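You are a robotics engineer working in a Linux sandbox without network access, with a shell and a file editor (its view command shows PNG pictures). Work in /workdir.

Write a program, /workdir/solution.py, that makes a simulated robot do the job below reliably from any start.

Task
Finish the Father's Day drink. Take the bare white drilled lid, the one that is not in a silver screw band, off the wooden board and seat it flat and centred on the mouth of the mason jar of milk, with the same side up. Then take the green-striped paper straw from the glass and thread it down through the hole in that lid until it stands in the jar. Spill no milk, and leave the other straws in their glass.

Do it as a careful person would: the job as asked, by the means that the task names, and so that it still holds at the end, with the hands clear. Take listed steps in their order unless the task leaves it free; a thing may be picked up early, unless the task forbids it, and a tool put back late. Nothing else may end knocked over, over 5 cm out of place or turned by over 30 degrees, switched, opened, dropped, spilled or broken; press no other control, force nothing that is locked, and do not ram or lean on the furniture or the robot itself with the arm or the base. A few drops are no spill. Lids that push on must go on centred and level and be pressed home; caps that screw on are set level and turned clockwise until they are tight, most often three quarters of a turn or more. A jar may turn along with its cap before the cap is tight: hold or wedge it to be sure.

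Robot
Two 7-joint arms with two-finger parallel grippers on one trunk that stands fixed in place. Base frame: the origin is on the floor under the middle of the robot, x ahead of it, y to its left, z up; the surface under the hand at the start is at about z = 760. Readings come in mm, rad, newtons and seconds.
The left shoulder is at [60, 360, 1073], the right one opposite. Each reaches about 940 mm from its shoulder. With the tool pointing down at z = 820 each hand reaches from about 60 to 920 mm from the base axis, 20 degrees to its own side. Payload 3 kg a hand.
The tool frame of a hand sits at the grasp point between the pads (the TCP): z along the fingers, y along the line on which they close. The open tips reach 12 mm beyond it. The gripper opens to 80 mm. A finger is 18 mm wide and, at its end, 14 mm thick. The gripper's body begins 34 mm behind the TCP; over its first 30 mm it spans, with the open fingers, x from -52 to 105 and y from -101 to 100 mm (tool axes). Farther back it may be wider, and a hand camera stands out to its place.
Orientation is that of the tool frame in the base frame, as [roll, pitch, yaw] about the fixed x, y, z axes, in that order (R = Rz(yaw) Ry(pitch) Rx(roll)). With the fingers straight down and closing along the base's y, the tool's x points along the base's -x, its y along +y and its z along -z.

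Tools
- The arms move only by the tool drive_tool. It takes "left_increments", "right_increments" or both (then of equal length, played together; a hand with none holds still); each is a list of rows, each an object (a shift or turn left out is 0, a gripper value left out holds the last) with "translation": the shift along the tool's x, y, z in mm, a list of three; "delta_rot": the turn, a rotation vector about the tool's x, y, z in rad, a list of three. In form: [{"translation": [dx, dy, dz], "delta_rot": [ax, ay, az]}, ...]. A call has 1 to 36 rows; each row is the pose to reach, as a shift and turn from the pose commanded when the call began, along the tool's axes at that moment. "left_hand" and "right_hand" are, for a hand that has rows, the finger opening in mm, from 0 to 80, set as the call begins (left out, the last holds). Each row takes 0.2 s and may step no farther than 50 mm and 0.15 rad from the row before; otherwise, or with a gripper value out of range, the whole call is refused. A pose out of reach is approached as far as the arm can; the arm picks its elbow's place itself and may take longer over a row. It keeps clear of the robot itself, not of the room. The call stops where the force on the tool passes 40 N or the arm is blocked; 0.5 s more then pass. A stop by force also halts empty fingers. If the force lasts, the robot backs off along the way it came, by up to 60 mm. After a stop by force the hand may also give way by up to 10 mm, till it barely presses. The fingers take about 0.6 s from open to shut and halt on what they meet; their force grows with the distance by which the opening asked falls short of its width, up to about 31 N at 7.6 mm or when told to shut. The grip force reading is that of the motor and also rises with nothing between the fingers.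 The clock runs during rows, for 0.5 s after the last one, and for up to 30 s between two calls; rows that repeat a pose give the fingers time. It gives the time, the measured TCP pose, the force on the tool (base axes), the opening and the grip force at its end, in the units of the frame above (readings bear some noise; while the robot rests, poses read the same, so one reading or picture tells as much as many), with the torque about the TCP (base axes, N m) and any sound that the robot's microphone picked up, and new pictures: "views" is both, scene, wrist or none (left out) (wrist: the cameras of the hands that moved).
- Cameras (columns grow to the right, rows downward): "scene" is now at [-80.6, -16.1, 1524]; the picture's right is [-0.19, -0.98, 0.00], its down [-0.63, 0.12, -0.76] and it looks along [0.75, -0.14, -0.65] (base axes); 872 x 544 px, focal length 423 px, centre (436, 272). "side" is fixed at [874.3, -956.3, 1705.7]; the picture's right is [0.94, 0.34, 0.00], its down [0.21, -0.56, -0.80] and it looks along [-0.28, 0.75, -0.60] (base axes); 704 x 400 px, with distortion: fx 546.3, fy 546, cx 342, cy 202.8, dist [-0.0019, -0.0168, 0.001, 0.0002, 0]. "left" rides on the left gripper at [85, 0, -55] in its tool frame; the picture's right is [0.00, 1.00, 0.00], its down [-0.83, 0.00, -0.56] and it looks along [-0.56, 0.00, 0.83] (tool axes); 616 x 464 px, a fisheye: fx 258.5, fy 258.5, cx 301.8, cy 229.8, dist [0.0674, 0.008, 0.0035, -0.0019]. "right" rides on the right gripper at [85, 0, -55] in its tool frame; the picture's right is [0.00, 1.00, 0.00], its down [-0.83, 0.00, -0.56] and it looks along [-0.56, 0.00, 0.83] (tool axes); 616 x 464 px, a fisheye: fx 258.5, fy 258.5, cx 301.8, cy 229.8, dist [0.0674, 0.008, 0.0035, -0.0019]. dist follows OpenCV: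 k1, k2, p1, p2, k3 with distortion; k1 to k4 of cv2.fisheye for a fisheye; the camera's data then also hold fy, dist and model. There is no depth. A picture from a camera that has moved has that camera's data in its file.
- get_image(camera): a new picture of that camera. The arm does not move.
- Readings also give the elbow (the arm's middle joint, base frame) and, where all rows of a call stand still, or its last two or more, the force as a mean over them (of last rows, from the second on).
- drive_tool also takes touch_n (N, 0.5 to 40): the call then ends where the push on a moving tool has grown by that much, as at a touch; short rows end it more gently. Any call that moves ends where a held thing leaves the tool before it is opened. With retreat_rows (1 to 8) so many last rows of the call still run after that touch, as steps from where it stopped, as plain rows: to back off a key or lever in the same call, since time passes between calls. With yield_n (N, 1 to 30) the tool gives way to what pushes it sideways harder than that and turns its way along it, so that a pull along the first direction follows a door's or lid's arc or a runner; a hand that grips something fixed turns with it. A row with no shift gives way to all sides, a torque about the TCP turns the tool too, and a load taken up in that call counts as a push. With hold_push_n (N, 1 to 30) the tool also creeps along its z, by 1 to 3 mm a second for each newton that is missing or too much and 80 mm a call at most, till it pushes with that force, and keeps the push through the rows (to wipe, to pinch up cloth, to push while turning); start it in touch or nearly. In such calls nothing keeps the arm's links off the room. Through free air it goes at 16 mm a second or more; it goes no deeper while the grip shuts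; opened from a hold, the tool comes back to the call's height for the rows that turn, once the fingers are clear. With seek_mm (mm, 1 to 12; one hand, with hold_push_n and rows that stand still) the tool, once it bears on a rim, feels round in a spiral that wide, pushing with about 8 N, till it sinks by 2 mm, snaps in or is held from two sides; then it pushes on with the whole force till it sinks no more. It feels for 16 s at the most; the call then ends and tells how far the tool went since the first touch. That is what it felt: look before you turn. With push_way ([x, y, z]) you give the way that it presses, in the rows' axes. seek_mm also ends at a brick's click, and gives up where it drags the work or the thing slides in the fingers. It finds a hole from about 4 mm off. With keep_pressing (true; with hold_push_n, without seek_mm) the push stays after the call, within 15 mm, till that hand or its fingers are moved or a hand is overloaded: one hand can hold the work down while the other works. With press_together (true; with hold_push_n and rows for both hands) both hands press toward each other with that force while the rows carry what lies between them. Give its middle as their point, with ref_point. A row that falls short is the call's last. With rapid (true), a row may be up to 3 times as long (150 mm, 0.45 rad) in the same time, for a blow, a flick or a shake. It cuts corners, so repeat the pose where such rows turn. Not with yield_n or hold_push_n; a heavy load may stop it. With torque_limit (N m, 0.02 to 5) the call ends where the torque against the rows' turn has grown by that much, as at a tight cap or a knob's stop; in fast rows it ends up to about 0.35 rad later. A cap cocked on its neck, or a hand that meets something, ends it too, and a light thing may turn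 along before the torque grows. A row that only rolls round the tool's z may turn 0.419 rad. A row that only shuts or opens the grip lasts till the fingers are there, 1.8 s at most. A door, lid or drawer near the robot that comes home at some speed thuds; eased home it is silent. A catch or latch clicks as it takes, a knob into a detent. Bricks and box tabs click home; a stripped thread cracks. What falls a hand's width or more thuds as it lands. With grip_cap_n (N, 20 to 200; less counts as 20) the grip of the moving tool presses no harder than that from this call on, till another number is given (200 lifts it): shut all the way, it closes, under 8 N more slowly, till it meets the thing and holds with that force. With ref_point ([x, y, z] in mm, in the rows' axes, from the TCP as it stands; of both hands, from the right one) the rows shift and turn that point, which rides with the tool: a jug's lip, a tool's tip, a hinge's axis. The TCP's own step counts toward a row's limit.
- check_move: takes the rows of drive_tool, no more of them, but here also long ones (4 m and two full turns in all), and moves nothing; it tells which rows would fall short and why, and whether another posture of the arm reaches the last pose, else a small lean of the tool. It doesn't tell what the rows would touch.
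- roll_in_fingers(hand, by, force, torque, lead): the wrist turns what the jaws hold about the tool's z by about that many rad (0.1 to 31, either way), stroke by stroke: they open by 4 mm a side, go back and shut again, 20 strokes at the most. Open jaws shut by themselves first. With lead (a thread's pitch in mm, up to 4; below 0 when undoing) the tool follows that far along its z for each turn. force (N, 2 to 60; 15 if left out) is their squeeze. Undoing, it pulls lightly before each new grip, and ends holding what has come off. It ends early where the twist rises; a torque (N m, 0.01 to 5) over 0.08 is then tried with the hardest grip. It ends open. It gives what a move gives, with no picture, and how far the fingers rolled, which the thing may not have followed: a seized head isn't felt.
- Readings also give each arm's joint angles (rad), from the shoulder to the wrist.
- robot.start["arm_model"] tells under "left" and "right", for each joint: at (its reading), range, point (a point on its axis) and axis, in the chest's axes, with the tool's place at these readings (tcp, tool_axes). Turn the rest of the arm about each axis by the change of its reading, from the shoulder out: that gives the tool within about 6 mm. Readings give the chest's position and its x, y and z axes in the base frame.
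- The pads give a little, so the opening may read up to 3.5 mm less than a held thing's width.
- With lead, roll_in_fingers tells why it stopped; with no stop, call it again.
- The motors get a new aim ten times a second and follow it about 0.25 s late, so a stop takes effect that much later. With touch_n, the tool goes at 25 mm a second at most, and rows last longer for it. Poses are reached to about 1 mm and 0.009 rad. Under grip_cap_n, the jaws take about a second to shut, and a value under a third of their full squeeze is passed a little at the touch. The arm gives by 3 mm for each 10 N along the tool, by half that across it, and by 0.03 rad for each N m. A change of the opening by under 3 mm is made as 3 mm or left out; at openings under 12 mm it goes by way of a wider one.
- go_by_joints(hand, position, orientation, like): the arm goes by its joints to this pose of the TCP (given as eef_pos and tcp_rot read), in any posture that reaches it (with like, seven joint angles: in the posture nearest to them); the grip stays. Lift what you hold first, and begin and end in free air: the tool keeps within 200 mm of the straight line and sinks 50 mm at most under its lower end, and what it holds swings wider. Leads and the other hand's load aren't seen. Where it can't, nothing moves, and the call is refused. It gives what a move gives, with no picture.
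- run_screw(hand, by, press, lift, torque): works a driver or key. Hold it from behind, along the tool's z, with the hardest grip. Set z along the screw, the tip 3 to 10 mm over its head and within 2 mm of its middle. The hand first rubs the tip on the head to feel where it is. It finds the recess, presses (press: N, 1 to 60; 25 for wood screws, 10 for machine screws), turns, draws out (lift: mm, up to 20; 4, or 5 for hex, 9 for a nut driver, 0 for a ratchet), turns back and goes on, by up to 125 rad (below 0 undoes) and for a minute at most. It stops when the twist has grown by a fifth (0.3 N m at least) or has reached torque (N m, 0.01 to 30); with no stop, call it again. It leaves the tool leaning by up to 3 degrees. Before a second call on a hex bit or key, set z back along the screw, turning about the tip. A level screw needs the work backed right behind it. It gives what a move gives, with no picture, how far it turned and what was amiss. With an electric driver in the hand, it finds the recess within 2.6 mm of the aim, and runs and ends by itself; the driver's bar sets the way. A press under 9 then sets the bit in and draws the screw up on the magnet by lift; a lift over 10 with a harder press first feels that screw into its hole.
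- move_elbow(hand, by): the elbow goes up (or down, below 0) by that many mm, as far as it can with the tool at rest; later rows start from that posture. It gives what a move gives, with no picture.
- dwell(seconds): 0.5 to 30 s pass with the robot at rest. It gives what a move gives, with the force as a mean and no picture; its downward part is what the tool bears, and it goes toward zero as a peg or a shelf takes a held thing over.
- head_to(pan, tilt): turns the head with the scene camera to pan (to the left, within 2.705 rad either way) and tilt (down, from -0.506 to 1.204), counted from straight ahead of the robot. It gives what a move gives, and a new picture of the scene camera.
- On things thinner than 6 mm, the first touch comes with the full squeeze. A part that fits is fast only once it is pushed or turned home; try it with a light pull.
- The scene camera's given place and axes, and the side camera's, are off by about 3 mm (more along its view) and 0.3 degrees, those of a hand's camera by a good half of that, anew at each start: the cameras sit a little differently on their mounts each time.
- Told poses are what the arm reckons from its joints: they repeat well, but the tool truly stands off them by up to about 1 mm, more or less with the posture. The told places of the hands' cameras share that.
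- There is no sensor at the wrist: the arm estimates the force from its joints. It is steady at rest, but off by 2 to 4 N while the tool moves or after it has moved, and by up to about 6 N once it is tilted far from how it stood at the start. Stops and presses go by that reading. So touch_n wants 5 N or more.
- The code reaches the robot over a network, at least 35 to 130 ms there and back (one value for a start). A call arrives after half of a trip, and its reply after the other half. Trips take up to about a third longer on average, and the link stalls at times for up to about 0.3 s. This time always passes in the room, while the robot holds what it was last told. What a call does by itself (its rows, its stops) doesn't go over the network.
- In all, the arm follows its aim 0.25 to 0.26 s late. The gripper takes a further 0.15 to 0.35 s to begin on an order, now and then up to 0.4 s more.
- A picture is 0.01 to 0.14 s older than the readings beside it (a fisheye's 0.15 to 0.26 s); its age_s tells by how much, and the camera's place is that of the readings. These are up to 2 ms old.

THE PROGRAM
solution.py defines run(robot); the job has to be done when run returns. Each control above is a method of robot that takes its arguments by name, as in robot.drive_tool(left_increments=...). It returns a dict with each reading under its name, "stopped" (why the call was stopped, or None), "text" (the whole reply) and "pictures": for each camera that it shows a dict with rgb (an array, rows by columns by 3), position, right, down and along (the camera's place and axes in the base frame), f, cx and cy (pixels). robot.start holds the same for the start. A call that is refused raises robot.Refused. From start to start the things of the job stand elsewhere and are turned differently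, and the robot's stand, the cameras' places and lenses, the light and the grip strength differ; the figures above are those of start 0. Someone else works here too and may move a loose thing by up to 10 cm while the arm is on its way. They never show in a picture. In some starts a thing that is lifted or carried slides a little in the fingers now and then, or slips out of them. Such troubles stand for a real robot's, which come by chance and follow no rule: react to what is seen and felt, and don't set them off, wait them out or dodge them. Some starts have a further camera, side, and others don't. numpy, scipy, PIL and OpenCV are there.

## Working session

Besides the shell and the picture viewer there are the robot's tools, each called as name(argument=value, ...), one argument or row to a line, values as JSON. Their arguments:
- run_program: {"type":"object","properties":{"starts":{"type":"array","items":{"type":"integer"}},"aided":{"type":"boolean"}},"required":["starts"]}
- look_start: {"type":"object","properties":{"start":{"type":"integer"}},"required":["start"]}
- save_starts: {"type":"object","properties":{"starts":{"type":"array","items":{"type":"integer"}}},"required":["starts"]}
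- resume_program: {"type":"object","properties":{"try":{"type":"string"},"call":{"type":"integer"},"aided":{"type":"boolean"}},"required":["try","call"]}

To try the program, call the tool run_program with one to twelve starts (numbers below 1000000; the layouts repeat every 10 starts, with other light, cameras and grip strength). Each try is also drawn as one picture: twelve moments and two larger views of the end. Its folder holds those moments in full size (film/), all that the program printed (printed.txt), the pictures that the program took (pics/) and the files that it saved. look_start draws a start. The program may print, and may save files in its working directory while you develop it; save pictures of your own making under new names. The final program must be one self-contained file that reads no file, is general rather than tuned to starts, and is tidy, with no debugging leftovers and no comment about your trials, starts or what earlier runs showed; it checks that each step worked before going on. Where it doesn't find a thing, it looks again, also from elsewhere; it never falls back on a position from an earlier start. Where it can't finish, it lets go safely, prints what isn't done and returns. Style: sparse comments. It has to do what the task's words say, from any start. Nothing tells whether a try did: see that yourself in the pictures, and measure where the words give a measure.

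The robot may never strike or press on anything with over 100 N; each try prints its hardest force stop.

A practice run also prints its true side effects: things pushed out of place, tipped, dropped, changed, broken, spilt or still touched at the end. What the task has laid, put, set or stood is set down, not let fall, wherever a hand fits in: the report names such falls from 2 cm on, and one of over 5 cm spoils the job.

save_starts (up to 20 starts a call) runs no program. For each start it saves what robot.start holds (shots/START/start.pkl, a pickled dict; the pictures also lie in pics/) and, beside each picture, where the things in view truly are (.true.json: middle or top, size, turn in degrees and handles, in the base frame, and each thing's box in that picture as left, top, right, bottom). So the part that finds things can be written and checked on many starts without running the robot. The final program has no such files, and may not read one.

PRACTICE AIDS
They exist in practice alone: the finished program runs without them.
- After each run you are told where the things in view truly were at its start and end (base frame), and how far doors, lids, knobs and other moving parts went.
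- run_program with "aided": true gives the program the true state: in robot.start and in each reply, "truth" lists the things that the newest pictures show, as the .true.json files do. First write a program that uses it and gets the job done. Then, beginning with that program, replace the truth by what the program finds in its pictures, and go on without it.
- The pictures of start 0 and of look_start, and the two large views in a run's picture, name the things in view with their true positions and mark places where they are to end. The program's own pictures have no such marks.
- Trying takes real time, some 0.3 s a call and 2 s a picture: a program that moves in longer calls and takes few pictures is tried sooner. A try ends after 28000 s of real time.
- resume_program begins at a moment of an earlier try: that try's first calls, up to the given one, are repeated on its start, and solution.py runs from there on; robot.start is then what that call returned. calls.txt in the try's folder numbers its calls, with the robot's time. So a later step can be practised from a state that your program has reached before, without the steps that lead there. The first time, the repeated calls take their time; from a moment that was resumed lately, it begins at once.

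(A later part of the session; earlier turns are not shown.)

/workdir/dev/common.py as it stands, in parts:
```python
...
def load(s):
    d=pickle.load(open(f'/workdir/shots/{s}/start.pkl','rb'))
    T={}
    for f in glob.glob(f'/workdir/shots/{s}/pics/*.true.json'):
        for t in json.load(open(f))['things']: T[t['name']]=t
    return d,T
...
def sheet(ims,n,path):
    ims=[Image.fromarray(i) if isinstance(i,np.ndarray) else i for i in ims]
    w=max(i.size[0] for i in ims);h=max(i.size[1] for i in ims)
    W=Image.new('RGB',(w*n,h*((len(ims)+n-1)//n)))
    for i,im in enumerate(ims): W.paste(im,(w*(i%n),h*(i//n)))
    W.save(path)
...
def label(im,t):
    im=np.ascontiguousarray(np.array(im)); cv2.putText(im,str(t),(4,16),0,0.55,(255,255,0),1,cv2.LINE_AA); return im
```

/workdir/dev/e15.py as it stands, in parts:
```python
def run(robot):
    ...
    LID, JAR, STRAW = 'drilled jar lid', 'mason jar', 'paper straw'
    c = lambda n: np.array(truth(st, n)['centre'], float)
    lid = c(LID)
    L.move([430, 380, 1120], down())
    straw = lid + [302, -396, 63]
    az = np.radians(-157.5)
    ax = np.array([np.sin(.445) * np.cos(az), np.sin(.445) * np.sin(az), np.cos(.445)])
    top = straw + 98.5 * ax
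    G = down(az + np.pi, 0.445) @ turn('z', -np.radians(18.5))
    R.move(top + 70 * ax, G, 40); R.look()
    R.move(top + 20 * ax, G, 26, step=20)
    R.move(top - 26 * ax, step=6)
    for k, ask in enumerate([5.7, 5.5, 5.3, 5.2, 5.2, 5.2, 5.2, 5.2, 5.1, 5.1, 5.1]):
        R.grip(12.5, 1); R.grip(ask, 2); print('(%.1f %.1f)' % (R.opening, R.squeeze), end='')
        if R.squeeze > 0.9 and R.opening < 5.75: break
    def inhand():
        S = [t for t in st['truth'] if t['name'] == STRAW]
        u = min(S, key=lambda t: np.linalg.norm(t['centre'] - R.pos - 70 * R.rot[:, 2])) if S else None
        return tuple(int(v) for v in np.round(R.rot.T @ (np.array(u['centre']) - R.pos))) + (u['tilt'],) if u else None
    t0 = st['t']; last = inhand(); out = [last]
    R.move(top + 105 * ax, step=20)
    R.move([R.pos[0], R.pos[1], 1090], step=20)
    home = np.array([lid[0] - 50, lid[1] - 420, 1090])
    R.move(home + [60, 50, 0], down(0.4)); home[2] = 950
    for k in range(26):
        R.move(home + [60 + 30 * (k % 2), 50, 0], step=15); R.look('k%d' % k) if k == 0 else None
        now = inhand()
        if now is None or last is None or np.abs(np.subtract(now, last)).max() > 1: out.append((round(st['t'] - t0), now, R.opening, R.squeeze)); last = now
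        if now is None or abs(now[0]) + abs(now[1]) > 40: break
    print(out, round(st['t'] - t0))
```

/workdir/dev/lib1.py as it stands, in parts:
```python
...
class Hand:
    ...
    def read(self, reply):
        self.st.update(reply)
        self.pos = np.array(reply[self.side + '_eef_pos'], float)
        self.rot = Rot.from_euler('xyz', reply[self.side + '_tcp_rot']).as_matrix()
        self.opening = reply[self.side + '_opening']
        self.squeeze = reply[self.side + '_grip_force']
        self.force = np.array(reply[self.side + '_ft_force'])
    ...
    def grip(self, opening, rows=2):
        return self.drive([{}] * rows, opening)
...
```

run_program(
  starts=[0,22,23,28],
  aided=true,
)

```text
start 0: the program ran to its end; ended at 43 s after 32 calls; force stops 0; side effects: none; picture: runs/026_start0/film.png
truly, at the start (base frame, mm): drilled jar lid middle [550.0, 170.0, 795.0], turned -90.0 degrees; mason jar middle [461.0, -98.0, 821.0], turned -115.0 degrees; paper straw middle [852.0, -226.0, 858.0], turned -156.0 degrees; bottle cap middle [510.0, -430.0, 977.0], turned -105.0 degrees; original almond milk bottle middle [510.0, -430.0, 871.0], turned -105.0 degrees; screw band middle [653.0, 83.0, 801.0], turned -15.0 degrees; pine backing board middle [591.0, 240.0, 776.0], turned -90.0 degrees; pilot-holed jar lid middle [653.0, 83.0, 796.0], turned -15.0 degrees; clippers handle middle [663.0, -200.0, 765.0], turned to 20.0 degrees (shut 0.0, open 20.0)
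truly, at the end (base frame, mm): drilled jar lid middle [550.0, 170.0, 795.0], turned -90.0 degrees; mason jar middle [461.0, -98.0, 821.0], turned -115.0 degrees; paper straw middle [853.0, -225.0, 858.0], turned -162.0 degrees; clippers handle middle [663.0, -200.0, 765.0], turned to 20.0 degrees (shut 0.0, open 20.0); wire clippers middle [699.0, -211.0, 765.0], turned 70.0 degrees; bottle cap middle [510.0, -430.0, 977.0], turned -105.0 degrees; original almond milk bottle middle [510.0, -430.0, 871.0], turned -105.0 degrees; centre punch middle [666.0, -348.0, 765.0], turned -15.0 degrees; paper straw middle [853.0, -193.0, 859.0], turned 110.0 degrees; screw band middle [653.0, 83.0, 801.0], turned -15.0 degrees; pilot-holed jar lid middle [653.0, 83.0, 796.0], turned -15.0 degrees; paper straw middle [888.0, -194.0, 858.0], turned 24.0 degrees; paper straw middle [887.0, -227.0, 859.0], turned -70.0 degrees; straw glass middle [870.0, -210.0, 813.0], turned -90.0 degrees; drill speed switch middle [815.0, 31.0, 794.0], slid to 0.0 (shut 0.0, open 9.0); drill chuck middle [753.0, 94.0, 796.0], turned to -0.0 degrees (shut 0.0, open 360.0)
truly, parts that move: clippers handle turns from 0 (shut) to 20 (open) degrees: 20 at the start, 20 to 20 on the way, 20 at the end; drill speed switch slides from 0 (shut) to 9 (open) mm: 0 at the start, 0 to 0 on the way, 0 at the end; drill chuck turns from 0 (shut) to 360 (open) degrees: -0 at the start, -0 to -0 on the way, -0 at the end
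(6.0 0.2)(6.0 0.0)(6.0 0.1)(6.0 0.1)(6.0 0.0)(6.0 0.0)(6.0 0.2)(6.0 0.0)(6.0 0.0)(6.0 0.0)(6.0 0.1)[(-2, 0, 73, 26), (8, (-273, -109, 90, 25), 6.0, 0.0)] 8

start 22: the program ran to its end; ended at 71 s after 55 calls; force stops 0; side effects: straw is still touched; picture: runs/026_start22/film.png
truly, at the start (base frame, mm): drilled jar lid middle [550.0, 220.0, 795.0], turned -90.0 degrees; mason jar middle [466.0, -124.0, 821.0], turned 103.0 degrees; paper straw middle [852.0, -176.0, 858.0], turned -156.0 degrees; bottle cap middle [510.0, -380.0, 977.0], turned -105.0 degrees; original almond milk bottle middle [510.0, -380.0, 871.0], turned -105.0 degrees; centre punch middle [666.0, -298.0, 765.0], turned -15.0 degrees; screw band middle [653.0, 133.0, 801.0], turned -15.0 degrees; clippers handle middle [663.0, -150.0, 765.0], turned to 20.0 degrees (shut 0.0, open 20.0); pilot-holed jar lid middle [653.0, 133.0, 796.0], turned -15.0 degrees; wire clippers middle [699.0, -161.0, 765.0], turned 70.0 degrees; drill chuck middle [753.0, 144.0, 796.0], turned to -0.0 degrees (shut 0.0, open 360.0); pine backing board middle [591.0, 290.0, 776.0], turned -90.0 degrees; kitchen scale tare button middle [664.0, -520.0, 779.0], slid to -0.0 (shut 0.0, open 2.0); drill trigger middle [842.0, 156.0, 795.0], slid to -0.0 (shut 0.0, open 7.0); drill speed switch middle [815.0, 81.0, 794.0], slid to 0.0 (shut 0.0, open 9.0)
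truly, at the end (base frame, mm): drilled jar lid middle [550.0, 220.0, 795.0], turned -90.0 degrees; mason jar middle [466.0, -124.0, 821.0], turned 103.0 degrees; paper straw middle [591.0, -150.0, 876.0], turned -180.0 degrees; clippers handle middle [663.0, -150.0, 765.0], turned to 20.0 degrees (shut 0.0, open 20.0); wire clippers middle [699.0, -161.0, 765.0], turned 70.0 degrees; bottle cap middle [510.0, -380.0, 977.0], turned -105.0 degrees; centre punch middle [666.0, -298.0, 765.0], turned -15.0 degrees; original almond milk bottle middle [510.0, -380.0, 871.0], turned -105.0 degrees; paper straw middle [853.0, -143.0, 859.0], turned 110.0 degrees; paper straw middle [888.0, -144.0, 858.0], turned 24.0 degrees; paper straw middle [887.0, -177.0, 859.0], turned -70.0 degrees; straw glass middle [870.0, -160.0, 813.0], turned -90.0 degrees; screw band middle [653.0, 133.0, 801.0], turned -15.0 degrees; pilot-holed jar lid middle [653.0, 133.0, 796.0], turned -15.0 degrees; drill speed switch middle [815.0, 81.0, 794.0], slid to 0.0 (shut 0.0, open 9.0); drill chuck middle [753.0, 144.0, 796.0], turned to -0.0 degrees (shut 0.0, open 360.0)
truly, parts that move: clippers handle turns from 0 (shut) to 20 (open) degrees: 20 at the start, 20 to 20 on the way, 20 at the end; drill chuck turns from 0 (shut) to 360 (open) degrees: -0 at the start, -0 to -0 on the way, -0 at the end; kitchen scale tare button slides from 0 (shut) to 2 (open) mm: -0 at the start, -0 to -0 on the way, -0 at the end; drill trigger slides from 0 (shut) to 7 (open) mm: -0 at the start, -0 to -0 on the way, -0 at the end; drill speed switch slides from 0 (shut) to 9 (open) mm: 0 at the start, 0 to 0 on the way, 0 at the end; drill direction switch slides from -4 (shut) to 4 (open) mm: 4 at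 the start, 4 to 4 on the way, 4 at the end
(6.0 0.0)(6.0 0.1)(6.0 0.0)(6.0 0.1)(6.0 0.1)(6.0 0.1)(6.0 0.1)(6.0 0.1)(6.0 0.0)(5.5 2.4)[(-2, -1, 73, 26), (8, (-1, 0, 74, 1), 5.5, 2.8)] 38

start 23: the program ran to its end; ended at 74 s after 57 calls; force stops 0; side effects: straw is still touched; picture: runs/026_start23/film.png
truly, at the start (base frame, mm): drilled jar lid middle [600.0, 170.0, 795.0], turned -90.0 degrees; mason jar middle [515.0, -103.0, 821.0], turned 158.0 degrees; paper straw middle [902.0, -226.0, 858.0], turned -156.0 degrees; bottle cap middle [560.0, -430.0, 977.0], turned -105.0 degrees; original almond milk bottle middle [560.0, -430.0, 871.0], turned -105.0 degrees; screw band middle [703.0, 83.0, 801.0], turned -15.0 degrees; pilot-holed jar lid middle [703.0, 83.0, 796.0], turned -15.0 degrees; pine backing board middle [641.0, 240.0, 776.0], turned -90.0 degrees; drill chuck middle [803.0, 94.0, 796.0], turned to -0.0 degrees (shut 0.0, open 360.0)
truly, at the end (base frame, mm): drilled jar lid middle [600.0, 170.0, 795.0], turned -90.0 degrees; mason jar middle [515.0, -103.0, 821.0], turned 158.0 degrees; paper straw middle [642.0, -199.0, 877.0], turned -180.0 degrees; clippers handle middle [713.0, -200.0, 765.0], turned to 20.0 degrees (shut 0.0, open 20.0); wire clippers middle [749.0, -211.0, 765.0], turned 70.0 degrees; bottle cap middle [560.0, -430.0, 977.0], turned -105.0 degrees; centre punch middle [716.0, -348.0, 765.0], turned -15.0 degrees; original almond milk bottle middle [560.0, -430.0, 871.0], turned -105.0 degrees; paper straw middle [904.0, -193.0, 859.0], turned 110.0 degrees; paper straw middle [937.0, -227.0, 859.0], turned -70.0 degrees; paper straw middle [938.0, -194.0, 858.0], turned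 24.0 degrees; straw glass middle [920.0, -210.0, 813.0], turned -90.0 degrees; screw band middle [703.0, 83.0, 801.0], turned -15.0 degrees; pilot-holed jar lid middle [703.0, 83.0, 796.0], turned -15.0 degrees; drill speed switch middle [865.0, 31.0, 794.0], slid to 0.0 (shut 0.0, open 9.0); drill chuck middle [803.0, 94.0, 796.0], turned to -0.0 degrees (shut 0.0, open 360.0)
truly, parts that move: drill chuck turns from 0 (shut) to 360 (open) degrees: -0 at the start, -0 to -0 on the way, -0 at the end; clippers handle turns from 0 (shut) to 20 (open) degrees: 20 at the start, 20 to 20 on the way, 20 at the end; drill speed switch slides from 0 (shut) to 9 (open) mm: 0 at the start, 0 to 0 on the way, 0 at the end; drill direction switch slides from -4 (shut) to 4 (open) mm: 4 at the start, 4 to 4 on the way, 4 at the end
(6.0 0.1)(6.0 0.0)(6.0 0.1)(6.0 0.0)(6.0 0.0)(6.0 0.1)(6.0 0.1)(6.0 0.0)(6.0 0.0)(6.0 0.1)(5.4 4.8)[(-1, -1, 73, 26), (8, (-2, 0, 73, 1), 5.4, 4.0)] 38

start 28: the program ran to its end; ended at 68 s after 53 calls; force stops 0; side effects: straw is still touched; picture: runs/026_start28/film.png
truly, at the start (base frame, mm): drilled jar lid middle [550.0, 220.0, 795.0], turned -90.0 degrees; mason jar middle [456.0, -59.0, 821.0], turned -114.0 degrees; paper straw middle [852.0, -176.0, 858.0], turned -156.0 degrees; bottle cap middle [510.0, -380.0, 977.0], turned -105.0 degrees; original almond milk bottle middle [510.0, -380.0, 871.0], turned -105.0 degrees; screw band middle [653.0, 133.0, 801.0], turned -15.0 degrees; pilot-holed jar lid middle [653.0, 133.0, 796.0], turned -15.0 degrees; pine backing board middle [591.0, 290.0, 776.0], turned -90.0 degrees; paper straw middle [853.0, -144.0, 859.0], turned 110.0 degrees;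 centre punch middle [666.0, -298.0, 765.0], turned -15.0 degrees
truly, at the end (base frame, mm): drilled jar lid middle [550.0, 220.0, 795.0], turned -90.0 degrees; mason jar middle [456.0, -59.0, 821.0], turned -114.0 degrees; paper straw middle [597.0, -148.0, 859.0], turned -179.0 degrees; clippers handle middle [663.0, -150.0, 765.0], turned to 20.0 degrees (shut 0.0, open 20.0); wire clippers middle [699.0, -162.0, 765.0], turned 70.0 degrees; bottle cap middle [510.0, -380.0, 977.0], turned -105.0 degrees; centre punch middle [666.0, -298.0, 765.0], turned -15.0 degrees; original almond milk bottle middle [510.0, -380.0, 871.0], turned -105.0 degrees; paper straw middle [853.0, -144.0, 859.0], turned 110.0 degrees; paper straw middle [888.0, -144.0, 858.0], turned 24.0 degrees; paper straw middle [887.0, -177.0, 859.0], turned -70.0 degrees; straw glass middle [870.0, -160.0, 813.0], turned -90.0 degrees; screw band middle [653.0, 133.0, 801.0], turned -15.0 degrees; pilot-holed jar lid middle [653.0, 133.0, 796.0], turned -15.0 degrees; drill speed switch middle [815.0, 80.0, 794.0], slid to 0.0 (shut 0.0, open 9.0); drill chuck middle [753.0, 144.0, 796.0], turned to -0.0 degrees (shut 0.0, open 360.0)
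truly, parts that move: clippers handle turns from 0 (shut) to 20 (open) degrees: 20 at the start, 20 to 20 on the way, 20 at the end; drill speed switch slides from 0 (shut) to 9 (open) mm: 0 at the start, 0 to 0 on the way, 0 at the end; drill direction switch slides from -4 (shut) to 4 (open) mm: 4 at the start, 4 to 4 on the way, 4 at the end; drill chuck turns from 0 (shut) to 360 (open) degrees: -0 at the start, -0 to -0 on the way, -0 at the end
(6.0 0.1)(6.0 0.0)(6.0 0.0)(6.0 0.1)(6.0 0.0)(6.0 0.1)(6.0 0.0)(6.0 0.0)(5.4 3.6)[(-2, 0, 73, 26), (8, (-2, -1, 73, 1), 5.4, 3.3), (11, (-8, -1, 92, 5), 5.4, 3.3), (24, (-7, 0, 90, 5), 5.4, 3.6)] 38
```

```bash
cd /workdir && python - <<'E'
s=open('dev/e15.py').read()
s=s.replace("np.radians(18.5))","np.radians(26.5))").replace("[5.7, 5.5, 5.3, 5.2, 5.2, 5.2, 5.2, 5.2, 5.1, 5.1, 5.1]","[5.7, 5.7, 5.7, 5.7, 5.5, 5.5, 5.3, 5.3, 5.2, 5.2, 5.2, 5.1, 5.1, 5.1, 5.1]").replace("home[2] = 950","home[2] = 1060").replace("range(26)","range(40)")
open('dev/e15.py','w').write(s)
E
cat dev/lib1.py dev/e15.py > solution.py
```

```text
(no output)
```

run_program(
  starts=[0,24,26,27,28,29],
  aided=true,
)

```text
start 0: the program ran to its end; ended at 91 s after 75 calls; force stops 0; side effects: straw is still touched; picture: runs/027_start0/film.png
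truly, at the start (base frame, mm): drilled jar lid middle [550.0, 170.0, 795.0], turned -90.0 degrees; mason jar middle [461.0, -98.0, 821.0], turned -115.0 degrees; paper straw middle [852.0, -226.0, 858.0], turned -156.0 degrees; bottle cap middle [510.0, -430.0, 977.0], turned -105.0 degrees; original almond milk bottle middle [510.0, -430.0, 871.0], turned -105.0 degrees; screw band middle [653.0, 83.0, 801.0], turned -15.0 degrees; pine backing board middle [591.0, 240.0, 776.0], turned -90.0 degrees; pilot-holed jar lid middle [653.0, 83.0, 796.0], turned -15.0 degrees; clippers handle middle [663.0, -200.0, 765.0], turned to 20.0 degrees (shut 0.0, open 20.0)
truly, at the end (base frame, mm): drilled jar lid middle [550.0, 170.0, 795.0], turned -90.0 degrees; mason jar middle [461.0, -98.0, 821.0], turned -115.0 degrees; paper straw middle [589.0, -200.0, 953.0], turned -180.0 degrees; bottle cap middle [510.0, -430.0, 977.0], turned -105.0 degrees; clippers handle middle [663.0, -200.0, 765.0], turned to 20.0 degrees (shut 0.0, open 20.0); wire clippers middle [699.0, -211.0, 765.0], turned 70.0 degrees; original almond milk bottle middle [510.0, -430.0, 871.0], turned -105.0 degrees; paper straw middle [853.0, -193.0, 859.0], turned 110.0 degrees; centre punch middle [666.0, -348.0, 765.0], turned -15.0 degrees; paper straw middle [887.0, -227.0, 859.0], turned -70.0 degrees; paper straw middle [888.0, -194.0, 858.0], turned 24.0 degrees; straw glass middle [870.0, -210.0, 813.0], turned -90.0 degrees; screw band middle [653.0, 83.0, 801.0], turned -15.0 degrees; pilot-holed jar lid middle [653.0, 83.0, 796.0], turned -15.0 degrees; chalk marker middle [532.0, 531.0, 768.0], turned -86.0 degrees; pine backing board middle [591.0, 240.0, 776.0], turned -90.0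 degrees
truly, parts that move: clippers handle turns from 0 (shut) to 20 (open) degrees: 20 at the start, 20 to 20 on the way, 20 at the end; drill speed switch slides from 0 (shut) to 9 (open) mm: 0 at the start, 0 to 0 on the way, 0 at the end; drill chuck turns from 0 (shut) to 360 (open) degrees: -0 at the start, -0 to -0 on the way, -0 at the end
(6.0 0.1)(6.0 0.1)(6.0 0.0)(6.0 0.1)(6.0 0.0)(6.0 0.1)(6.0 0.1)(6.0 0.0)(6.0 0.1)(6.0 0.0)(6.0 0.0)(6.0 0.1)(5.5 4.4)[(-2, 1, 72, 26), (7, (1, 0, 105, 1), 5.2, 3.1), (50, (0, 0, 107, 0), 5.2, 3.2)] 52

start 24: the program ran to its end; ended at 91 s after 73 calls; force stops 0; side effects: straw is still touched; picture: runs/027_start24/film.png
truly, at the start (base frame, mm): drilled jar lid middle [550.0, 220.0, 795.0], turned -90.0 degrees; mason jar middle [525.0, -175.0, 821.0], turned -49.0 degrees; paper straw middle [852.0, -176.0, 858.0], turned -156.0 degrees; bottle cap middle [510.0, -380.0, 977.0], turned -105.0 degrees; original almond milk bottle middle [510.0, -380.0, 871.0], turned -105.0 degrees; screw band middle [653.0, 133.0, 801.0], turned -15.0 degrees; pilot-holed jar lid middle [653.0, 133.0, 796.0], turned -15.0 degrees; drill chuck middle [753.0, 144.0, 796.0], turned to -0.0 degrees (shut 0.0, open 360.0); drill speed switch middle [815.0, 81.0, 794.0], slid to 0.0 (shut 0.0, open 9.0); drill trigger middle [842.0, 156.0, 795.0], slid to -0.0 (shut 0.0, open 7.0); centre punch middle [666.0, -298.0, 765.0], turned -15.0 degrees; cordless drill middle [868.0, 155.0, 794.0], turned 153.0 degrees; pine backing board middle [591.0, 290.0, 776.0], turned -90.0 degrees; clippers handle middle [663.0, -150.0, 765.0], turned to 20.0 degrees (shut 0.0, open 20.0); wire clippers middle [699.0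, -161.0, 765.0], turned 70.0 degrees; paper straw middle [853.0, -143.0, 859.0], turned 110.0 degrees
truly, at the end (base frame, mm): drilled jar lid middle [550.0, 220.0, 795.0], turned -90.0 degrees; mason jar middle [525.0, -175.0, 821.0], turned -49.0 degrees; paper straw middle [591.0, -149.0, 986.0], turned -180.0 degrees; bottle cap middle [510.0, -380.0, 977.0], turned -105.0 degrees; clippers handle middle [663.0, -150.0, 765.0], turned to 20.0 degrees (shut 0.0, open 20.0); wire clippers middle [699.0, -161.0, 765.0], turned 70.0 degrees; original almond milk bottle middle [510.0, -380.0, 871.0], turned -105.0 degrees; paper straw middle [853.0, -143.0, 859.0], turned 110.0 degrees; centre punch middle [666.0, -298.0, 765.0], turned -15.0 degrees; paper straw middle [887.0, -177.0, 859.0], turned -70.0 degrees; paper straw middle [888.0, -144.0, 858.0], turned 24.0 degrees; straw glass middle [870.0, -160.0, 813.0], turned -90.0 degrees; pine backing board middle [591.0, 290.0, 776.0], turned -90.0 degrees; screw band middle [653.0, 133.0, 801.0], turned -15.0 degrees; pilot-holed jar lid middle [653.0, 133.0, 796.0], turned -15.0 degrees; chalk marker middle [532.0, 581.0, 768.0], turned -86.0 degrees
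truly, parts that move: drill chuck turns from 0 (shut) to 360 (open) degrees: -0 at the start, -0 to -0 on the way, -0 at the end; drill speed switch slides from 0 (shut) to 9 (open) mm: 0 at the start, 0 to 0 on the way, 0 at the end; drill trigger slides from 0 (shut) to 7 (open) mm: -0 at the start, -0 to -0 on the way, -0 at the end; clippers handle turns from 0 (shut) to 20 (open) degrees: 20 at the start, 20 to 20 on the way, 20 at the end; kitchen scale tare button slides from 0 (shut) to 2 (open) mm: -0 at the start, -0 to -0 on the way, -0 at the end
(6.1 0.0)(6.1 0.1)(6.1 0.2)(6.1 0.0)(6.1 0.0)(6.1 0.3)(6.1 0.2)(6.1 0.1)(6.1 0.1)(6.1 0.1)(6.1 0.1)(5.4 3.6)[(-1, 0, 73, 26), (7, (-2, 0, 73, 1), 5.4, 4.3)] 53

start 26: the program ran to its end; ended at 80 s after 62 calls; force stops 0; side effects: none; picture: runs/027_start26/film.png
truly, at the start (base frame, mm): drilled jar lid middle [600.0, 220.0, 795.0], turned -90.0 degrees; mason jar middle [495.0, -94.0, 821.0], turned -82.0 degrees; paper straw middle [902.0, -176.0, 858.0], turned -156.0 degrees; bottle cap middle [560.0, -380.0, 977.0], turned -105.0 degrees; screw band middle [703.0, 133.0, 801.0], turned -15.0 degrees; pilot-holed jar lid middle [703.0, 133.0, 796.0], turned -15.0 degrees; pine backing board middle [641.0, 290.0, 776.0], turned -90.0 degrees; drill chuck middle [803.0, 144.0, 796.0], turned to -0.0 degrees (shut 0.0, open 360.0); original almond milk bottle middle [560.0, -380.0, 871.0], turned -105.0 degrees; drill speed switch middle [865.0, 80.0, 794.0], slid to 0.0 (shut 0.0, open 9.0); drill trigger middle [892.0, 155.0, 795.0], slid to -0.0 (shut 0.0, open 7.0); cordless drill middle [918.0, 155.0, 794.0], turned 153.0 degrees
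truly, at the end (base frame, mm): drilled jar lid middle [600.0, 220.0, 795.0], turned -90.0 degrees; mason jar middle [495.0, -94.0, 821.0], turned -82.0 degrees; paper straw middle [565.0, -227.0, 763.0], turned 136.0 degrees; bottle cap middle [560.0, -380.0, 977.0], turned -105.0 degrees; clippers handle middle [713.0, -150.0, 765.0], turned to 20.0 degrees (shut 0.0, open 20.0); original almond milk bottle middle [560.0, -380.0, 871.0], turned -105.0 degrees; wire clippers middle [749.0, -162.0, 765.0], turned 70.0 degrees; centre punch middle [716.0, -298.0, 765.0], turned -15.0 degrees; paper straw middle [904.0, -143.0, 859.0], turned 110.0 degrees; paper straw middle [936.0, -177.0, 858.0], turned -70.0 degrees; paper straw middle [938.0, -145.0, 858.0], turned 24.0 degrees; screw band middle [703.0, 133.0, 801.0], turned -15.0 degrees; pilot-holed jar lid middle [703.0, 133.0, 796.0], turned -15.0 degrees; straw glass middle [920.0, -160.0, 813.0], turned -90.0 degrees; pine backing board middle [641.0, 290.0, 776.0], turned -90.0 degrees; chalk marker middle [582.0, 581.0, 768.0], turned -86.0 degrees
truly, parts that move: drill chuck turns from 0 (shut) to 360 (open) degrees: -0 at the start, -0 to -0 on the way, -0 at the end; drill speed switch slides from 0 (shut) to 9 (open) mm: 0 at the start, 0 to 0 on the way, 0 at the end; drill trigger slides from 0 (shut) to 7 (open) mm: -0 at the start, -0 to -0 on the way, -0 at the end; clippers handle turns from 0 (shut) to 20 (open) degrees: 20 at the start, 20 to 20 on the way, 20 at the end
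(6.0 0.1)(6.0 0.1)(6.0 0.1)(6.0 0.0)(6.0 0.1)(6.0 0.1)(6.0 0.0)(6.0 0.2)(6.1 0.0)(6.1 0.1)(5.4 3.5)[(0, 0, 73, 26), (7, (-2, -1, 74, 2), 5.4, 3.1), (42, (16, -5, 204, 13), 4.2, 0.1), (44, (72, -52, 297, 90), 4.2, 0.1)] 44

start 27: the program ran to its end; ended at 47 s after 37 calls; force stops 0; side effects: none; picture: runs/027_start27/film.png
truly, at the start (base frame, mm): drilled jar lid middle [600.0, 170.0, 795.0], turned -90.0 degrees; mason jar middle [480.0, -78.0, 821.0], turned 159.0 degrees; paper straw middle [902.0, -226.0, 858.0], turned -156.0 degrees; bottle cap middle [560.0, -430.0, 977.0], turned -105.0 degrees; original almond milk bottle middle [560.0, -430.0, 871.0], turned -105.0 degrees; pine backing board middle [641.0, 240.0, 776.0], turned -90.0 degrees; screw band middle [703.0, 83.0, 801.0], turned -15.0 degrees; pilot-holed jar lid middle [703.0, 83.0, 796.0], turned -15.0 degrees; centre punch middle [716.0, -348.0, 765.0], turned -15.0 degrees; clippers handle middle [713.0, -200.0, 765.0], turned to 20.0 degrees (shut 0.0, open 20.0); wire clippers middle [749.0, -211.0, 765.0], turned 70.0 degrees; kitchen scale tare button middle [714.0, -570.0, 779.0], slid to -0.0 (shut 0.0, open 2.0); drill chuck middle [803.0, 94.0, 796.0], turned to -0.0 degrees (shut 0.0, open 360.0)
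truly, at the end (base frame, mm): drilled jar lid middle [600.0, 170.0, 795.0], turned -90.0 degrees; mason jar middle [480.0, -78.0, 821.0], turned 159.0 degrees; paper straw middle [698.0, -196.0, 844.0], turned 179.0 degrees; bottle cap middle [560.0, -430.0, 977.0], turned -105.0 degrees; clippers handle middle [713.0, -200.0, 765.0], turned to 20.0 degrees (shut 0.0, open 20.0); wire clippers middle [749.0, -211.0, 765.0], turned 70.0 degrees; original almond milk bottle middle [560.0, -430.0, 871.0], turned -105.0 degrees; paper straw middle [904.0, -193.0, 859.0], turned 110.0 degrees; centre punch middle [716.0, -348.0, 765.0], turned -15.0 degrees; paper straw middle [936.0, -227.0, 859.0], turned -70.0 degrees; paper straw middle [938.0, -194.0, 858.0], turned 24.0 degrees; straw glass middle [920.0, -210.0, 813.0], turned -90.0 degrees; screw band middle [703.0, 83.0, 801.0], turned -15.0 degrees; pilot-holed jar lid middle [703.0, 83.0, 796.0], turned -15.0 degrees; chalk marker middle [582.0, 531.0, 768.0], turned -86.0 degrees; drill speed switch middle [865.0, 31.0, 794.0], slid to 0.0 (shut 0.0, open 9.0)
truly, parts that move: clippers handle turns from 0 (shut) to 20 (open) degrees: 20 at the start, 20 to 20 on the way, 20 at the end; kitchen scale tare button slides from 0 (shut) to 2 (open) mm: -0 at the start, -0 to -0 on the way, -0 at the end; drill chuck turns from 0 (shut) to 360 (open) degrees: -0 at the start, -0 to -0 on the way, -0 at the end; drill speed switch slides from 0 (shut) to 9 (open) mm: 0 at the start, 0 to 0 on the way, 0 at the end
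(6.0 0.1)(6.0 0.1)(6.0 0.0)(6.0 0.0)(6.0 0.0)(6.0 0.0)(6.0 0.0)(6.0 0.0)(6.0 0.1)(6.1 0.1)(6.2 0.0)(5.4 3.9)[(0, 0, 73, 26), (7, (-2, 0, 73, 1), 5.4, 3.7), (10, (-44, -15, 210, 26), 4.3, 0.1)] 10

start 28: the program ran to its end; ended at 88 s after 71 calls; force stops 0; side effects: straw is still touched; picture: runs/027_start28/film.png
truly, at the start (base frame, mm): drilled jar lid middle [550.0, 220.0, 795.0], turned -90.0 degrees; mason jar middle [456.0, -59.0, 821.0], turned -114.0 degrees; paper straw middle [852.0, -176.0, 858.0], turned -156.0 degrees; bottle cap middle [510.0, -380.0, 977.0], turned -105.0 degrees; original almond milk bottle middle [510.0, -380.0, 871.0], turned -105.0 degrees; screw band middle [653.0, 133.0, 801.0], turned -15.0 degrees; pilot-holed jar lid middle [653.0, 133.0, 796.0], turned -15.0 degrees; pine backing board middle [591.0, 290.0, 776.0], turned -90.0 degrees; paper straw middle [853.0, -144.0, 859.0], turned 110.0 degrees; centre punch middle [666.0, -298.0, 765.0], turned -15.0 degrees
truly, at the end (base frame, mm): drilled jar lid middle [550.0, 220.0, 795.0], turned -90.0 degrees; mason jar middle [456.0, -59.0, 821.0], turned -114.0 degrees; paper straw middle [591.0, -150.0, 963.0], turned -179.0 degrees; bottle cap middle [510.0, -380.0, 977.0], turned -105.0 degrees; clippers handle middle [663.0, -150.0, 765.0], turned to 20.0 degrees (shut 0.0, open 20.0); wire clippers middle [699.0, -162.0, 765.0], turned 70.0 degrees; original almond milk bottle middle [510.0, -380.0, 871.0], turned -105.0 degrees; paper straw middle [853.0, -144.0, 859.0], turned 110.0 degrees; centre punch middle [666.0, -298.0, 765.0], turned -15.0 degrees; paper straw middle [887.0, -177.0, 859.0], turned -70.0 degrees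; paper straw middle [888.0, -144.0, 858.0], turned 24.0 degrees; straw glass middle [870.0, -160.0, 813.0], turned -90.0 degrees; screw band middle [653.0, 133.0, 801.0], turned -15.0 degrees; pine backing board middle [591.0, 290.0, 776.0], turned -90.0 degrees; pilot-holed jar lid middle [653.0, 133.0, 796.0], turned -15.0 degrees; chalk marker middle [532.0, 581.0, 768.0], turned -86.0 degrees
truly, parts that move: clippers handle turns from 0 (shut) to 20 (open) degrees: 20 at the start, 20 to 20 on the way, 20 at the end; drill speed switch slides from 0 (shut) to 9 (open) mm: 0 at the start, 0 to 0 on the way, 0 at the end; drill direction switch slides from -4 (shut) to 4 (open) mm: 4 at the start, 4 to 4 on the way, 4 at the end
(6.0 0.1)(6.0 0.1)(6.0 0.0)(6.0 0.0)(6.0 0.0)(6.0 0.1)(6.0 0.1)(6.0 0.1)(6.0 0.0)(6.2 0.0)(5.4 3.2)[(-2, 0, 73, 26), (7, (-2, -1, 97, 1), 5.5, 2.7)] 53

start 29: the program ran to its end; ended at 91 s after 73 calls; force stops 0; side effects: straw is still touched; picture: runs/027_start29/film.png
truly, at the start (base frame, mm): drilled jar lid middle [650.0, 170.0, 795.0], turned -90.0 degrees; mason jar middle [680.0, -78.0, 821.0], turned 109.0 degrees; paper straw middle [952.0, -226.0, 858.0], turned -156.0 degrees; bottle cap middle [610.0, -430.0, 977.0], turned -105.0 degrees; original almond milk bottle middle [610.0, -430.0, 871.0], turned -105.0 degrees; clippers handle middle [763.0, -200.0, 765.0], turned to 20.0 degrees (shut 0.0, open 20.0); centre punch middle [766.0, -348.0, 765.0], turned -15.0 degrees; wire clippers middle [799.0, -212.0, 765.0], turned 70.0 degrees; paper straw middle [953.0, -194.0, 859.0], turned 110.0 degrees; pine backing board middle [691.0, 240.0, 776.0], turned -90.0 degrees;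 paper straw middle [987.0, -227.0, 859.0], turned -70.0 degrees; paper straw middle [988.0, -194.0, 858.0], turned 24.0 degrees
truly, at the end (base frame, mm): drilled jar lid middle [650.0, 170.0, 795.0], turned -90.0 degrees; mason jar middle [680.0, -78.0, 821.0], turned 109.0 degrees; paper straw middle [693.0, -199.0, 986.0], turned -180.0 degrees; bottle cap middle [610.0, -430.0, 977.0], turned -105.0 degrees; clippers handle middle [763.0, -200.0, 765.0], turned to 20.0 degrees (shut 0.0, open 20.0); wire clippers middle [799.0, -212.0, 765.0], turned 70.0 degrees; original almond milk bottle middle [610.0, -430.0, 871.0], turned -105.0 degrees; paper straw middle [955.0, -192.0, 859.0], turned 110.0 degrees; centre punch middle [766.0, -348.0, 765.0], turned -15.0 degrees; paper straw middle [986.0, -227.0, 858.0], turned -71.0 degrees; paper straw middle [988.0, -194.0, 858.0], turned 24.0 degrees; straw glass middle [970.0, -210.0, 813.0], turned -90.0 degrees; screw band middle [753.0, 83.0, 801.0], turned -15.0 degrees; pilot-holed jar lid middle [753.0, 83.0, 796.0], turned -15.0 degrees; drill speed switch middle [915.0, 30.0, 794.0], slid to 0.0 (shut 0.0, open 9.0); drill chuck middle [853.0, 94.0, 796.0], turned to -0.0 degrees (shut 0.0, open 360.0)
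truly, parts that move: clippers handle turns from 0 (shut) to 20 (open) degrees: 20 at the start, 20 to 20 on the way, 20 at the end; drill speed switch slides from 0 (shut) to 9 (open) mm: 0 at the start, 0 to 0 on the way, 0 at the end; drill chuck turns from 0 (shut) to 360 (open) degrees: -0 at the start, -0 to -0 on the way, -0 at the end
(6.1 0.1)(6.1 0.0)(6.1 0.1)(6.1 0.1)(6.1 0.0)(6.1 0.0)(6.1 0.1)(6.1 0.0)(6.1 0.0)(6.1 0.0)(6.2 0.2)(5.4 3.9)[(-1, 0, 73, 26), (7, (-2, 0, 74, 2), 5.4, 4.1)] 53
```

```bash
cd /workdir && cat > dev/e17.py <<'E'
def run(robot):
    st = {}
    R = Hand(robot, 'right', st)
    rng = np.random.default_rng(0)
    def cyc(via, ask, n=1):
        R.grip(via, n); v = R.opening; R.grip(ask, 2); return '%.1f>%.1f' % (v, R.opening)
    print('fixed', [cyc(12.5, 5.6) for k in range(8)])
    print('vias', [(via, cyc(via, 5.6)) for via in (13, 13.5, 14, 14.5, 15, 15.5, 16, 17, 18, 19, 20, 21, 25, 26)])
    for low in (0, 8.5, 9, 3):
        out = []
        for k in range(4):
            R.grip(14, 1); R.grip(low, 2); o = R.opening
            out.append('%.1f:' % o + cyc(12.5, 5.6) + ' ' + cyc(12.5, 5.6))
        print('after', low, out)
    out = []
    for via in (9, 9.3, 9.6, 10, 10.5, 11, 11.5):
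        R.grip(20, 1); out.append((via, cyc(via, 5.6)))
    print('low vias', out)
E
cat dev/lib1.py dev/e17.py > solution.py
```

```text
(no output)
```

run_program(
  starts=[0,24],
  aided=true,
)

```text
start 0: the program ran to its end; ended at 191 s after 161 calls; force stops 0; side effects: none; picture: runs/028_start0/film.png
truly, at the start (base frame, mm): drilled jar lid middle [550.0, 170.0, 795.0], turned -90.0 degrees; mason jar middle [461.0, -98.0, 821.0], turned -115.0 degrees; paper straw middle [852.0, -226.0, 858.0], turned -156.0 degrees; bottle cap middle [510.0, -430.0, 977.0], turned -105.0 degrees; original almond milk bottle middle [510.0, -430.0, 871.0], turned -105.0 degrees; screw band middle [653.0, 83.0, 801.0], turned -15.0 degrees; pine backing board middle [591.0, 240.0, 776.0], turned -90.0 degrees; pilot-holed jar lid middle [653.0, 83.0, 796.0], turned -15.0 degrees; clippers handle middle [663.0, -200.0, 765.0], turned to 20.0 degrees (shut 0.0, open 20.0)
truly, at the end (base frame, mm): drilled jar lid middle [550.0, 170.0, 795.0], turned -90.0 degrees; mason jar middle [461.0, -98.0, 821.0], turned -115.0 degrees; paper straw middle [852.0, -226.0, 858.0], turned -156.0 degrees; bottle cap middle [510.0, -430.0, 977.0], turned -105.0 degrees; original almond milk bottle middle [510.0, -430.0, 871.0], turned -105.0 degrees; screw band middle [653.0, 83.0, 801.0], turned -15.0 degrees; pine backing board middle [591.0, 240.0, 776.0], turned -90.0 degrees; pilot-holed jar lid middle [653.0, 83.0, 796.0], turned -15.0 degrees; clippers handle middle [663.0, -200.0, 765.0], turned to 20.0 degrees (shut 0.0, open 20.0)
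truly, parts that move: clippers handle turns from 0 (shut) to 20 (open) degrees: 20 at the start, 20 to 20 on the way, 20 at the end
fixed ['12.5>4.9', '13.0>5.7', '12.7>5.5', '12.5>4.9', '12.0>6.0', '12.0>6.0', '12.0>6.0', '12.2>6.2']
vias [(13, '13.3>6.2'), (13.5, '13.3>4.7'), (14, '13.5>5.2'), (14.5, '14.3>6.5'), (15, '14.6>5.2'), (15.5, '15.1>6.2'), (16, '16.4>6.5'), (17, '16.4>5.2'), (18, '18.2>6.2'), (19, '19.2>6.5'), (20, '20.3>4.7'), (21, '20.8>5.7'), (25, '24.7>5.2'), (26, '26.0>6.2')]
after 0 ['0.0:12.0>6.0 12.0>6.0', '0.0:12.0>6.0 12.0>6.0', '0.0:12.0>6.0 12.0>6.0', '0.0:12.0>6.0 12.0>6.0']
after 8.5 ['8.1:12.0>6.0 12.0>6.0', '8.1:12.0>6.0 12.0>6.0', '8.1:12.0>6.0 12.0>6.0', '8.1:12.0>6.0 12.0>6.0']
after 9 ['9.9:13.0>6.0 12.0>6.0', '9.9:13.0>6.0 12.0>6.0', '9.9:13.0>6.0 12.0>6.0', '9.9:13.0>6.0 12.0>6.0']
after 3 ['2.1:12.0>6.0 12.0>6.0', '2.1:12.0>6.0 12.0>6.0', '2.1:12.0>6.0 12.2>6.2', '2.3:12.5>4.7 12.7>5.5']
low vias [(9, '8.8>5.7'), (9.3, '9.6>4.9'), (9.6, '9.9>5.7'), (10, '9.4>4.7'), (10.5, '10.9>5.5'), (11, '11.4>5.2'), (11.5, '11.2>6.0')]

start 24: the program ran to its end; ended at 198 s after 161 calls; force stops 0; side effects: none; picture: runs/028_start24/film.png
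truly, at the start (base frame, mm): drilled jar lid middle [550.0, 220.0, 795.0], turned -90.0 degrees; mason jar middle [525.0, -175.0, 821.0], turned -49.0 degrees; paper straw middle [852.0, -176.0, 858.0], turned -156.0 degrees; bottle cap middle [510.0, -380.0, 977.0], turned -105.0 degrees; original almond milk bottle middle [510.0, -380.0, 871.0], turned -105.0 degrees; screw band middle [653.0, 133.0, 801.0], turned -15.0 degrees; pilot-holed jar lid middle [653.0, 133.0, 796.0], turned -15.0 degrees; drill chuck middle [753.0, 144.0, 796.0], turned to -0.0 degrees (shut 0.0, open 360.0); drill speed switch middle [815.0, 81.0, 794.0], slid to 0.0 (shut 0.0, open 9.0); drill trigger middle [842.0, 156.0, 795.0], slid to -0.0 (shut 0.0, open 7.0); centre punch middle [666.0, -298.0, 765.0], turned -15.0 degrees; cordless drill middle [868.0, 155.0, 794.0], turned 153.0 degrees; pine backing board middle [591.0, 290.0, 776.0], turned -90.0 degrees; clippers handle middle [663.0, -150.0, 765.0], turned to 20.0 degrees (shut 0.0, open 20.0); wire clippers middle [699.0, -161.0, 765.0], turned 70.0 degrees; paper straw middle [853.0, -143.0, 859.0], turned 110.0 degrees
truly, at the end (base frame, mm): drilled jar lid middle [550.0, 220.0, 795.0], turned -90.0 degrees; mason jar middle [525.0, -175.0, 821.0], turned -49.0 degrees; paper straw middle [852.0, -176.0, 858.0], turned -156.0 degrees; bottle cap middle [510.0, -380.0, 977.0], turned -105.0 degrees; original almond milk bottle middle [510.0, -380.0, 871.0], turned -105.0 degrees; screw band middle [653.0, 133.0, 801.0], turned -15.0 degrees; pilot-holed jar lid middle [653.0, 133.0, 796.0], turned -15.0 degrees; drill chuck middle [753.0, 144.0, 796.0], turned to -0.0 degrees (shut 0.0, open 360.0); drill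 speed switch middle [815.0, 81.0, 794.0], slid to 0.0 (shut 0.0, open 9.0); drill trigger middle [842.0, 156.0, 795.0], slid to -0.0 (shut 0.0, open 7.0); centre punch middle [666.0, -298.0, 765.0], turned -15.0 degrees; cordless drill middle [868.0, 155.0, 794.0], turned 153.0 degrees; pine backing board middle [591.0, 290.0, 776.0], turned -90.0 degrees; clippers handle middle [663.0, -150.0, 765.0], turned to 20.0 degrees (shut 0.0, open 20.0); wire clippers middle [699.0, -161.0, 765.0], turned 70.0 degrees; paper straw middle [853.0, -143.0, 859.0], turned 110.0 degrees
truly, parts that move: drill chuck turns from 0 (shut) to 360 (open) degrees: -0 at the start, -0 to -0 on the way, -0 at the end; drill speed switch slides from 0 (shut) to 9 (open) mm: 0 at the start, 0 to 0 on the way, 0 at the end; drill trigger slides from 0 (shut) to 7 (open) mm: -0 at the start, -0 to -0 on the way, -0 at the end; clippers handle turns from 0 (shut) to 20 (open) degrees: 20 at the start, 20 to 20 on the way, 20 at the end
fixed ['11.9>6.1', '11.9>6.1', '11.9>6.1', '11.9>6.1', '12.2>6.1', '12.2>6.1', '12.2>6.5', '12.2>4.8']
vias [(13, '12.9>5.8'), (13.5, '13.9>5.4'), (14, '13.6>5.1'), (14.5, '14.3>6.5'), (15, '15.3>4.8'), (15.5, '15.6>5.4'), (16, '16.3>4.8'), (17, '16.7>5.4'), (18, '17.3>5.1'), (19, '19.0>6.1'), (20, '20.1>6.1'), (21, '21.1>6.1'), (25, '25.2>6.1'), (26, '26.2>6.5')]
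after 0 ['0.0:11.9>6.1 11.9>6.1', '0.0:11.9>6.1 11.9>6.1', '0.0:11.9>6.1 11.9>6.1', '0.0:11.9>6.1 11.9>6.1']
after 8.5 ['8.2:11.9>6.1 11.9>6.1', '8.2:11.9>6.1 11.9>6.1', '8.2:11.9>6.1 11.9>6.1', '8.2:11.9>6.1 11.9>6.1']
after 9 ['9.9:12.9>6.1 11.9>6.1', '9.9:12.9>6.1 11.9>6.1', '9.9:12.9>6.1 11.9>6.1', '9.9:12.9>6.1 11.9>6.1']
after 3 ['2.0:11.9>6.1 11.9>6.1', '2.0:11.9>6.1 11.9>6.1', '2.0:11.9>6.1 11.9>6.1', '2.0:12.2>6.5 12.2>4.8']
low vias [(9, '9.2>6.5'), (9.3, '9.2>5.8'), (9.6, '9.9>5.8'), (10, '9.5>4.8'), (10.5, '10.5>5.1'), (11, '11.2>6.5'), (11.5, '11.6>4.8')]
```

```bash
cd /workdir && cat > dev/v2.py <<'E'
import sys; sys.path.insert(0,'dev')
from common import *
ims=[]
for s in range(20):
    d,T=load(s)
    print(s,d['left_eef_pos'],d['right_eef_pos'],d['left_tcp_rot'],d.get('head pan, tilt'),list(d['pictures']))
    if s in (1,3,9,12,15,18):
        for k in ('left','right'):
            ims.append(label(cv2.resize(d['pictures'][k]['rgb'],(462,348),interpolation=cv2.INTER_AREA),f'{s} {k}'))
sheet(ims,4,'/tmp/a.png')
E
python dev/v2.py
```

```text
0 [494.3, 159.0, 1197.1] [484.0, -255.9, 1167.5] [-3.141, 0.0, -3.142] [-0.19, 0.702] ['scene', 'right', 'left', 'side']
1 [531.5, 174.2, 1105.5] [562.1, -311.0, 1101.6] [3.141, 0.002, 3.141] [0.199, 0.862] ['scene', 'right', 'left', 'side']
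2 [622.2, 149.9, 1111.5] [466.4, -262.9, 1095.4] [3.141, -0.002, -3.14] [0.124, 0.901] ['scene', 'right', 'left', 'side']
3 [557.7, 192.9, 1133.9] [493.4, -309.0, 1115.1] [-3.142, 0.0, 3.141] [-0.337, 0.833] ['scene', 'right', 'left', 'side']
4 [483.4, 182.2, 1142.9] [518.5, -279.6, 1194.5] [3.141, 0.0, 3.141] [0.339, 1.018] ['scene', 'right', 'left', 'side']
5 [612.3, 156.1, 1172.0] [494.5, -255.8, 1149.9] [-3.142, 0.0, -3.141] [0.236, 0.894] ['scene', 'right', 'left', 'side']
6 [586.4, 267.0, 1180.3] [566.4, -251.8, 1119.2] [-3.14, 0.0, 3.14] [0.391, 0.836] ['scene', 'right', 'left', 'side']
7 [539.6, 190.3, 1106.5] [571.8, -292.7, 1099.8] [-3.142, 0.0, 3.142] [-0.37, 0.763] ['scene', 'right', 'left', 'side']
8 [622.1, 247.0, 1193.0] [449.1, -249.5, 1181.2] [3.14, 0.0, 3.138] [-0.014, 0.714] ['scene', 'right', 'left', 'side']
9 [503.8, 118.0, 1175.0] [542.7, -333.1, 1199.4] [-3.141, 0.0, -3.141] [0.239, 0.656] ['scene', 'right', 'left', 'side']
10 [498.1, 142.6, 1171.8] [491.3, -251.3, 1162.1] [-3.141, 0.0, 3.14] [-0.077, 0.75] ['scene', 'right', 'left', 'side']
11 [645.3, 123.9, 1107.0] [543.3, -345.2, 1139.2] [3.141, 0.0, -3.141] [-0.321, 0.817] ['scene', 'right', 'left', 'side']
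12 [541.7, 198.4, 1098.8] [542.9, -265.1, 1165.3] [3.142, 0.0, -3.14] [0.105, 0.934] ['scene', 'right', 'left', 'side']
13 [527.7, 160.7, 1196.4] [539.3, -272.9, 1161.0] [-3.141, 0.0, -3.142] [0.14, 0.927] ['scene', 'right', 'left', 'side']
14 [533.1, 163.9, 1179.0] [587.1, -289.1, 1166.0] [-3.142, 0.0, 3.14] [0.01, 0.747] ['scene', 'right', 'left', 'side']
15 [645.7, 239.9, 1141.5] [481.0, -249.3, 1120.8] [3.142, 0.0, 3.14] [-0.106, 0.86] ['scene', 'right', 'left', 'side']
16 [526.5, 190.0, 1166.0] [574.4, -328.5, 1161.8] [3.14, 0.0, 3.142] [-0.049, 0.799] ['scene', 'right', 'left', 'side']
17 [606.5, 137.5, 1104.3] [464.5, -269.5, 1113.5] [-3.142, 0.0, 3.142] [-0.319, 0.902] ['scene', 'right', 'left', 'side']
18 [637.6, 233.0, 1151.2] [557.9, -271.8, 1121.2] [3.142, 0.0, -3.142] [-0.007, 0.614] ['scene', 'right', 'left', 'side']
19 [548.7, 161.4, 1109.1] [525.2, -303.5, 1164.3] [-3.142, 0.0, 3.14] [0.251, 0.787] ['scene', 'right', 'left', 'side']
```

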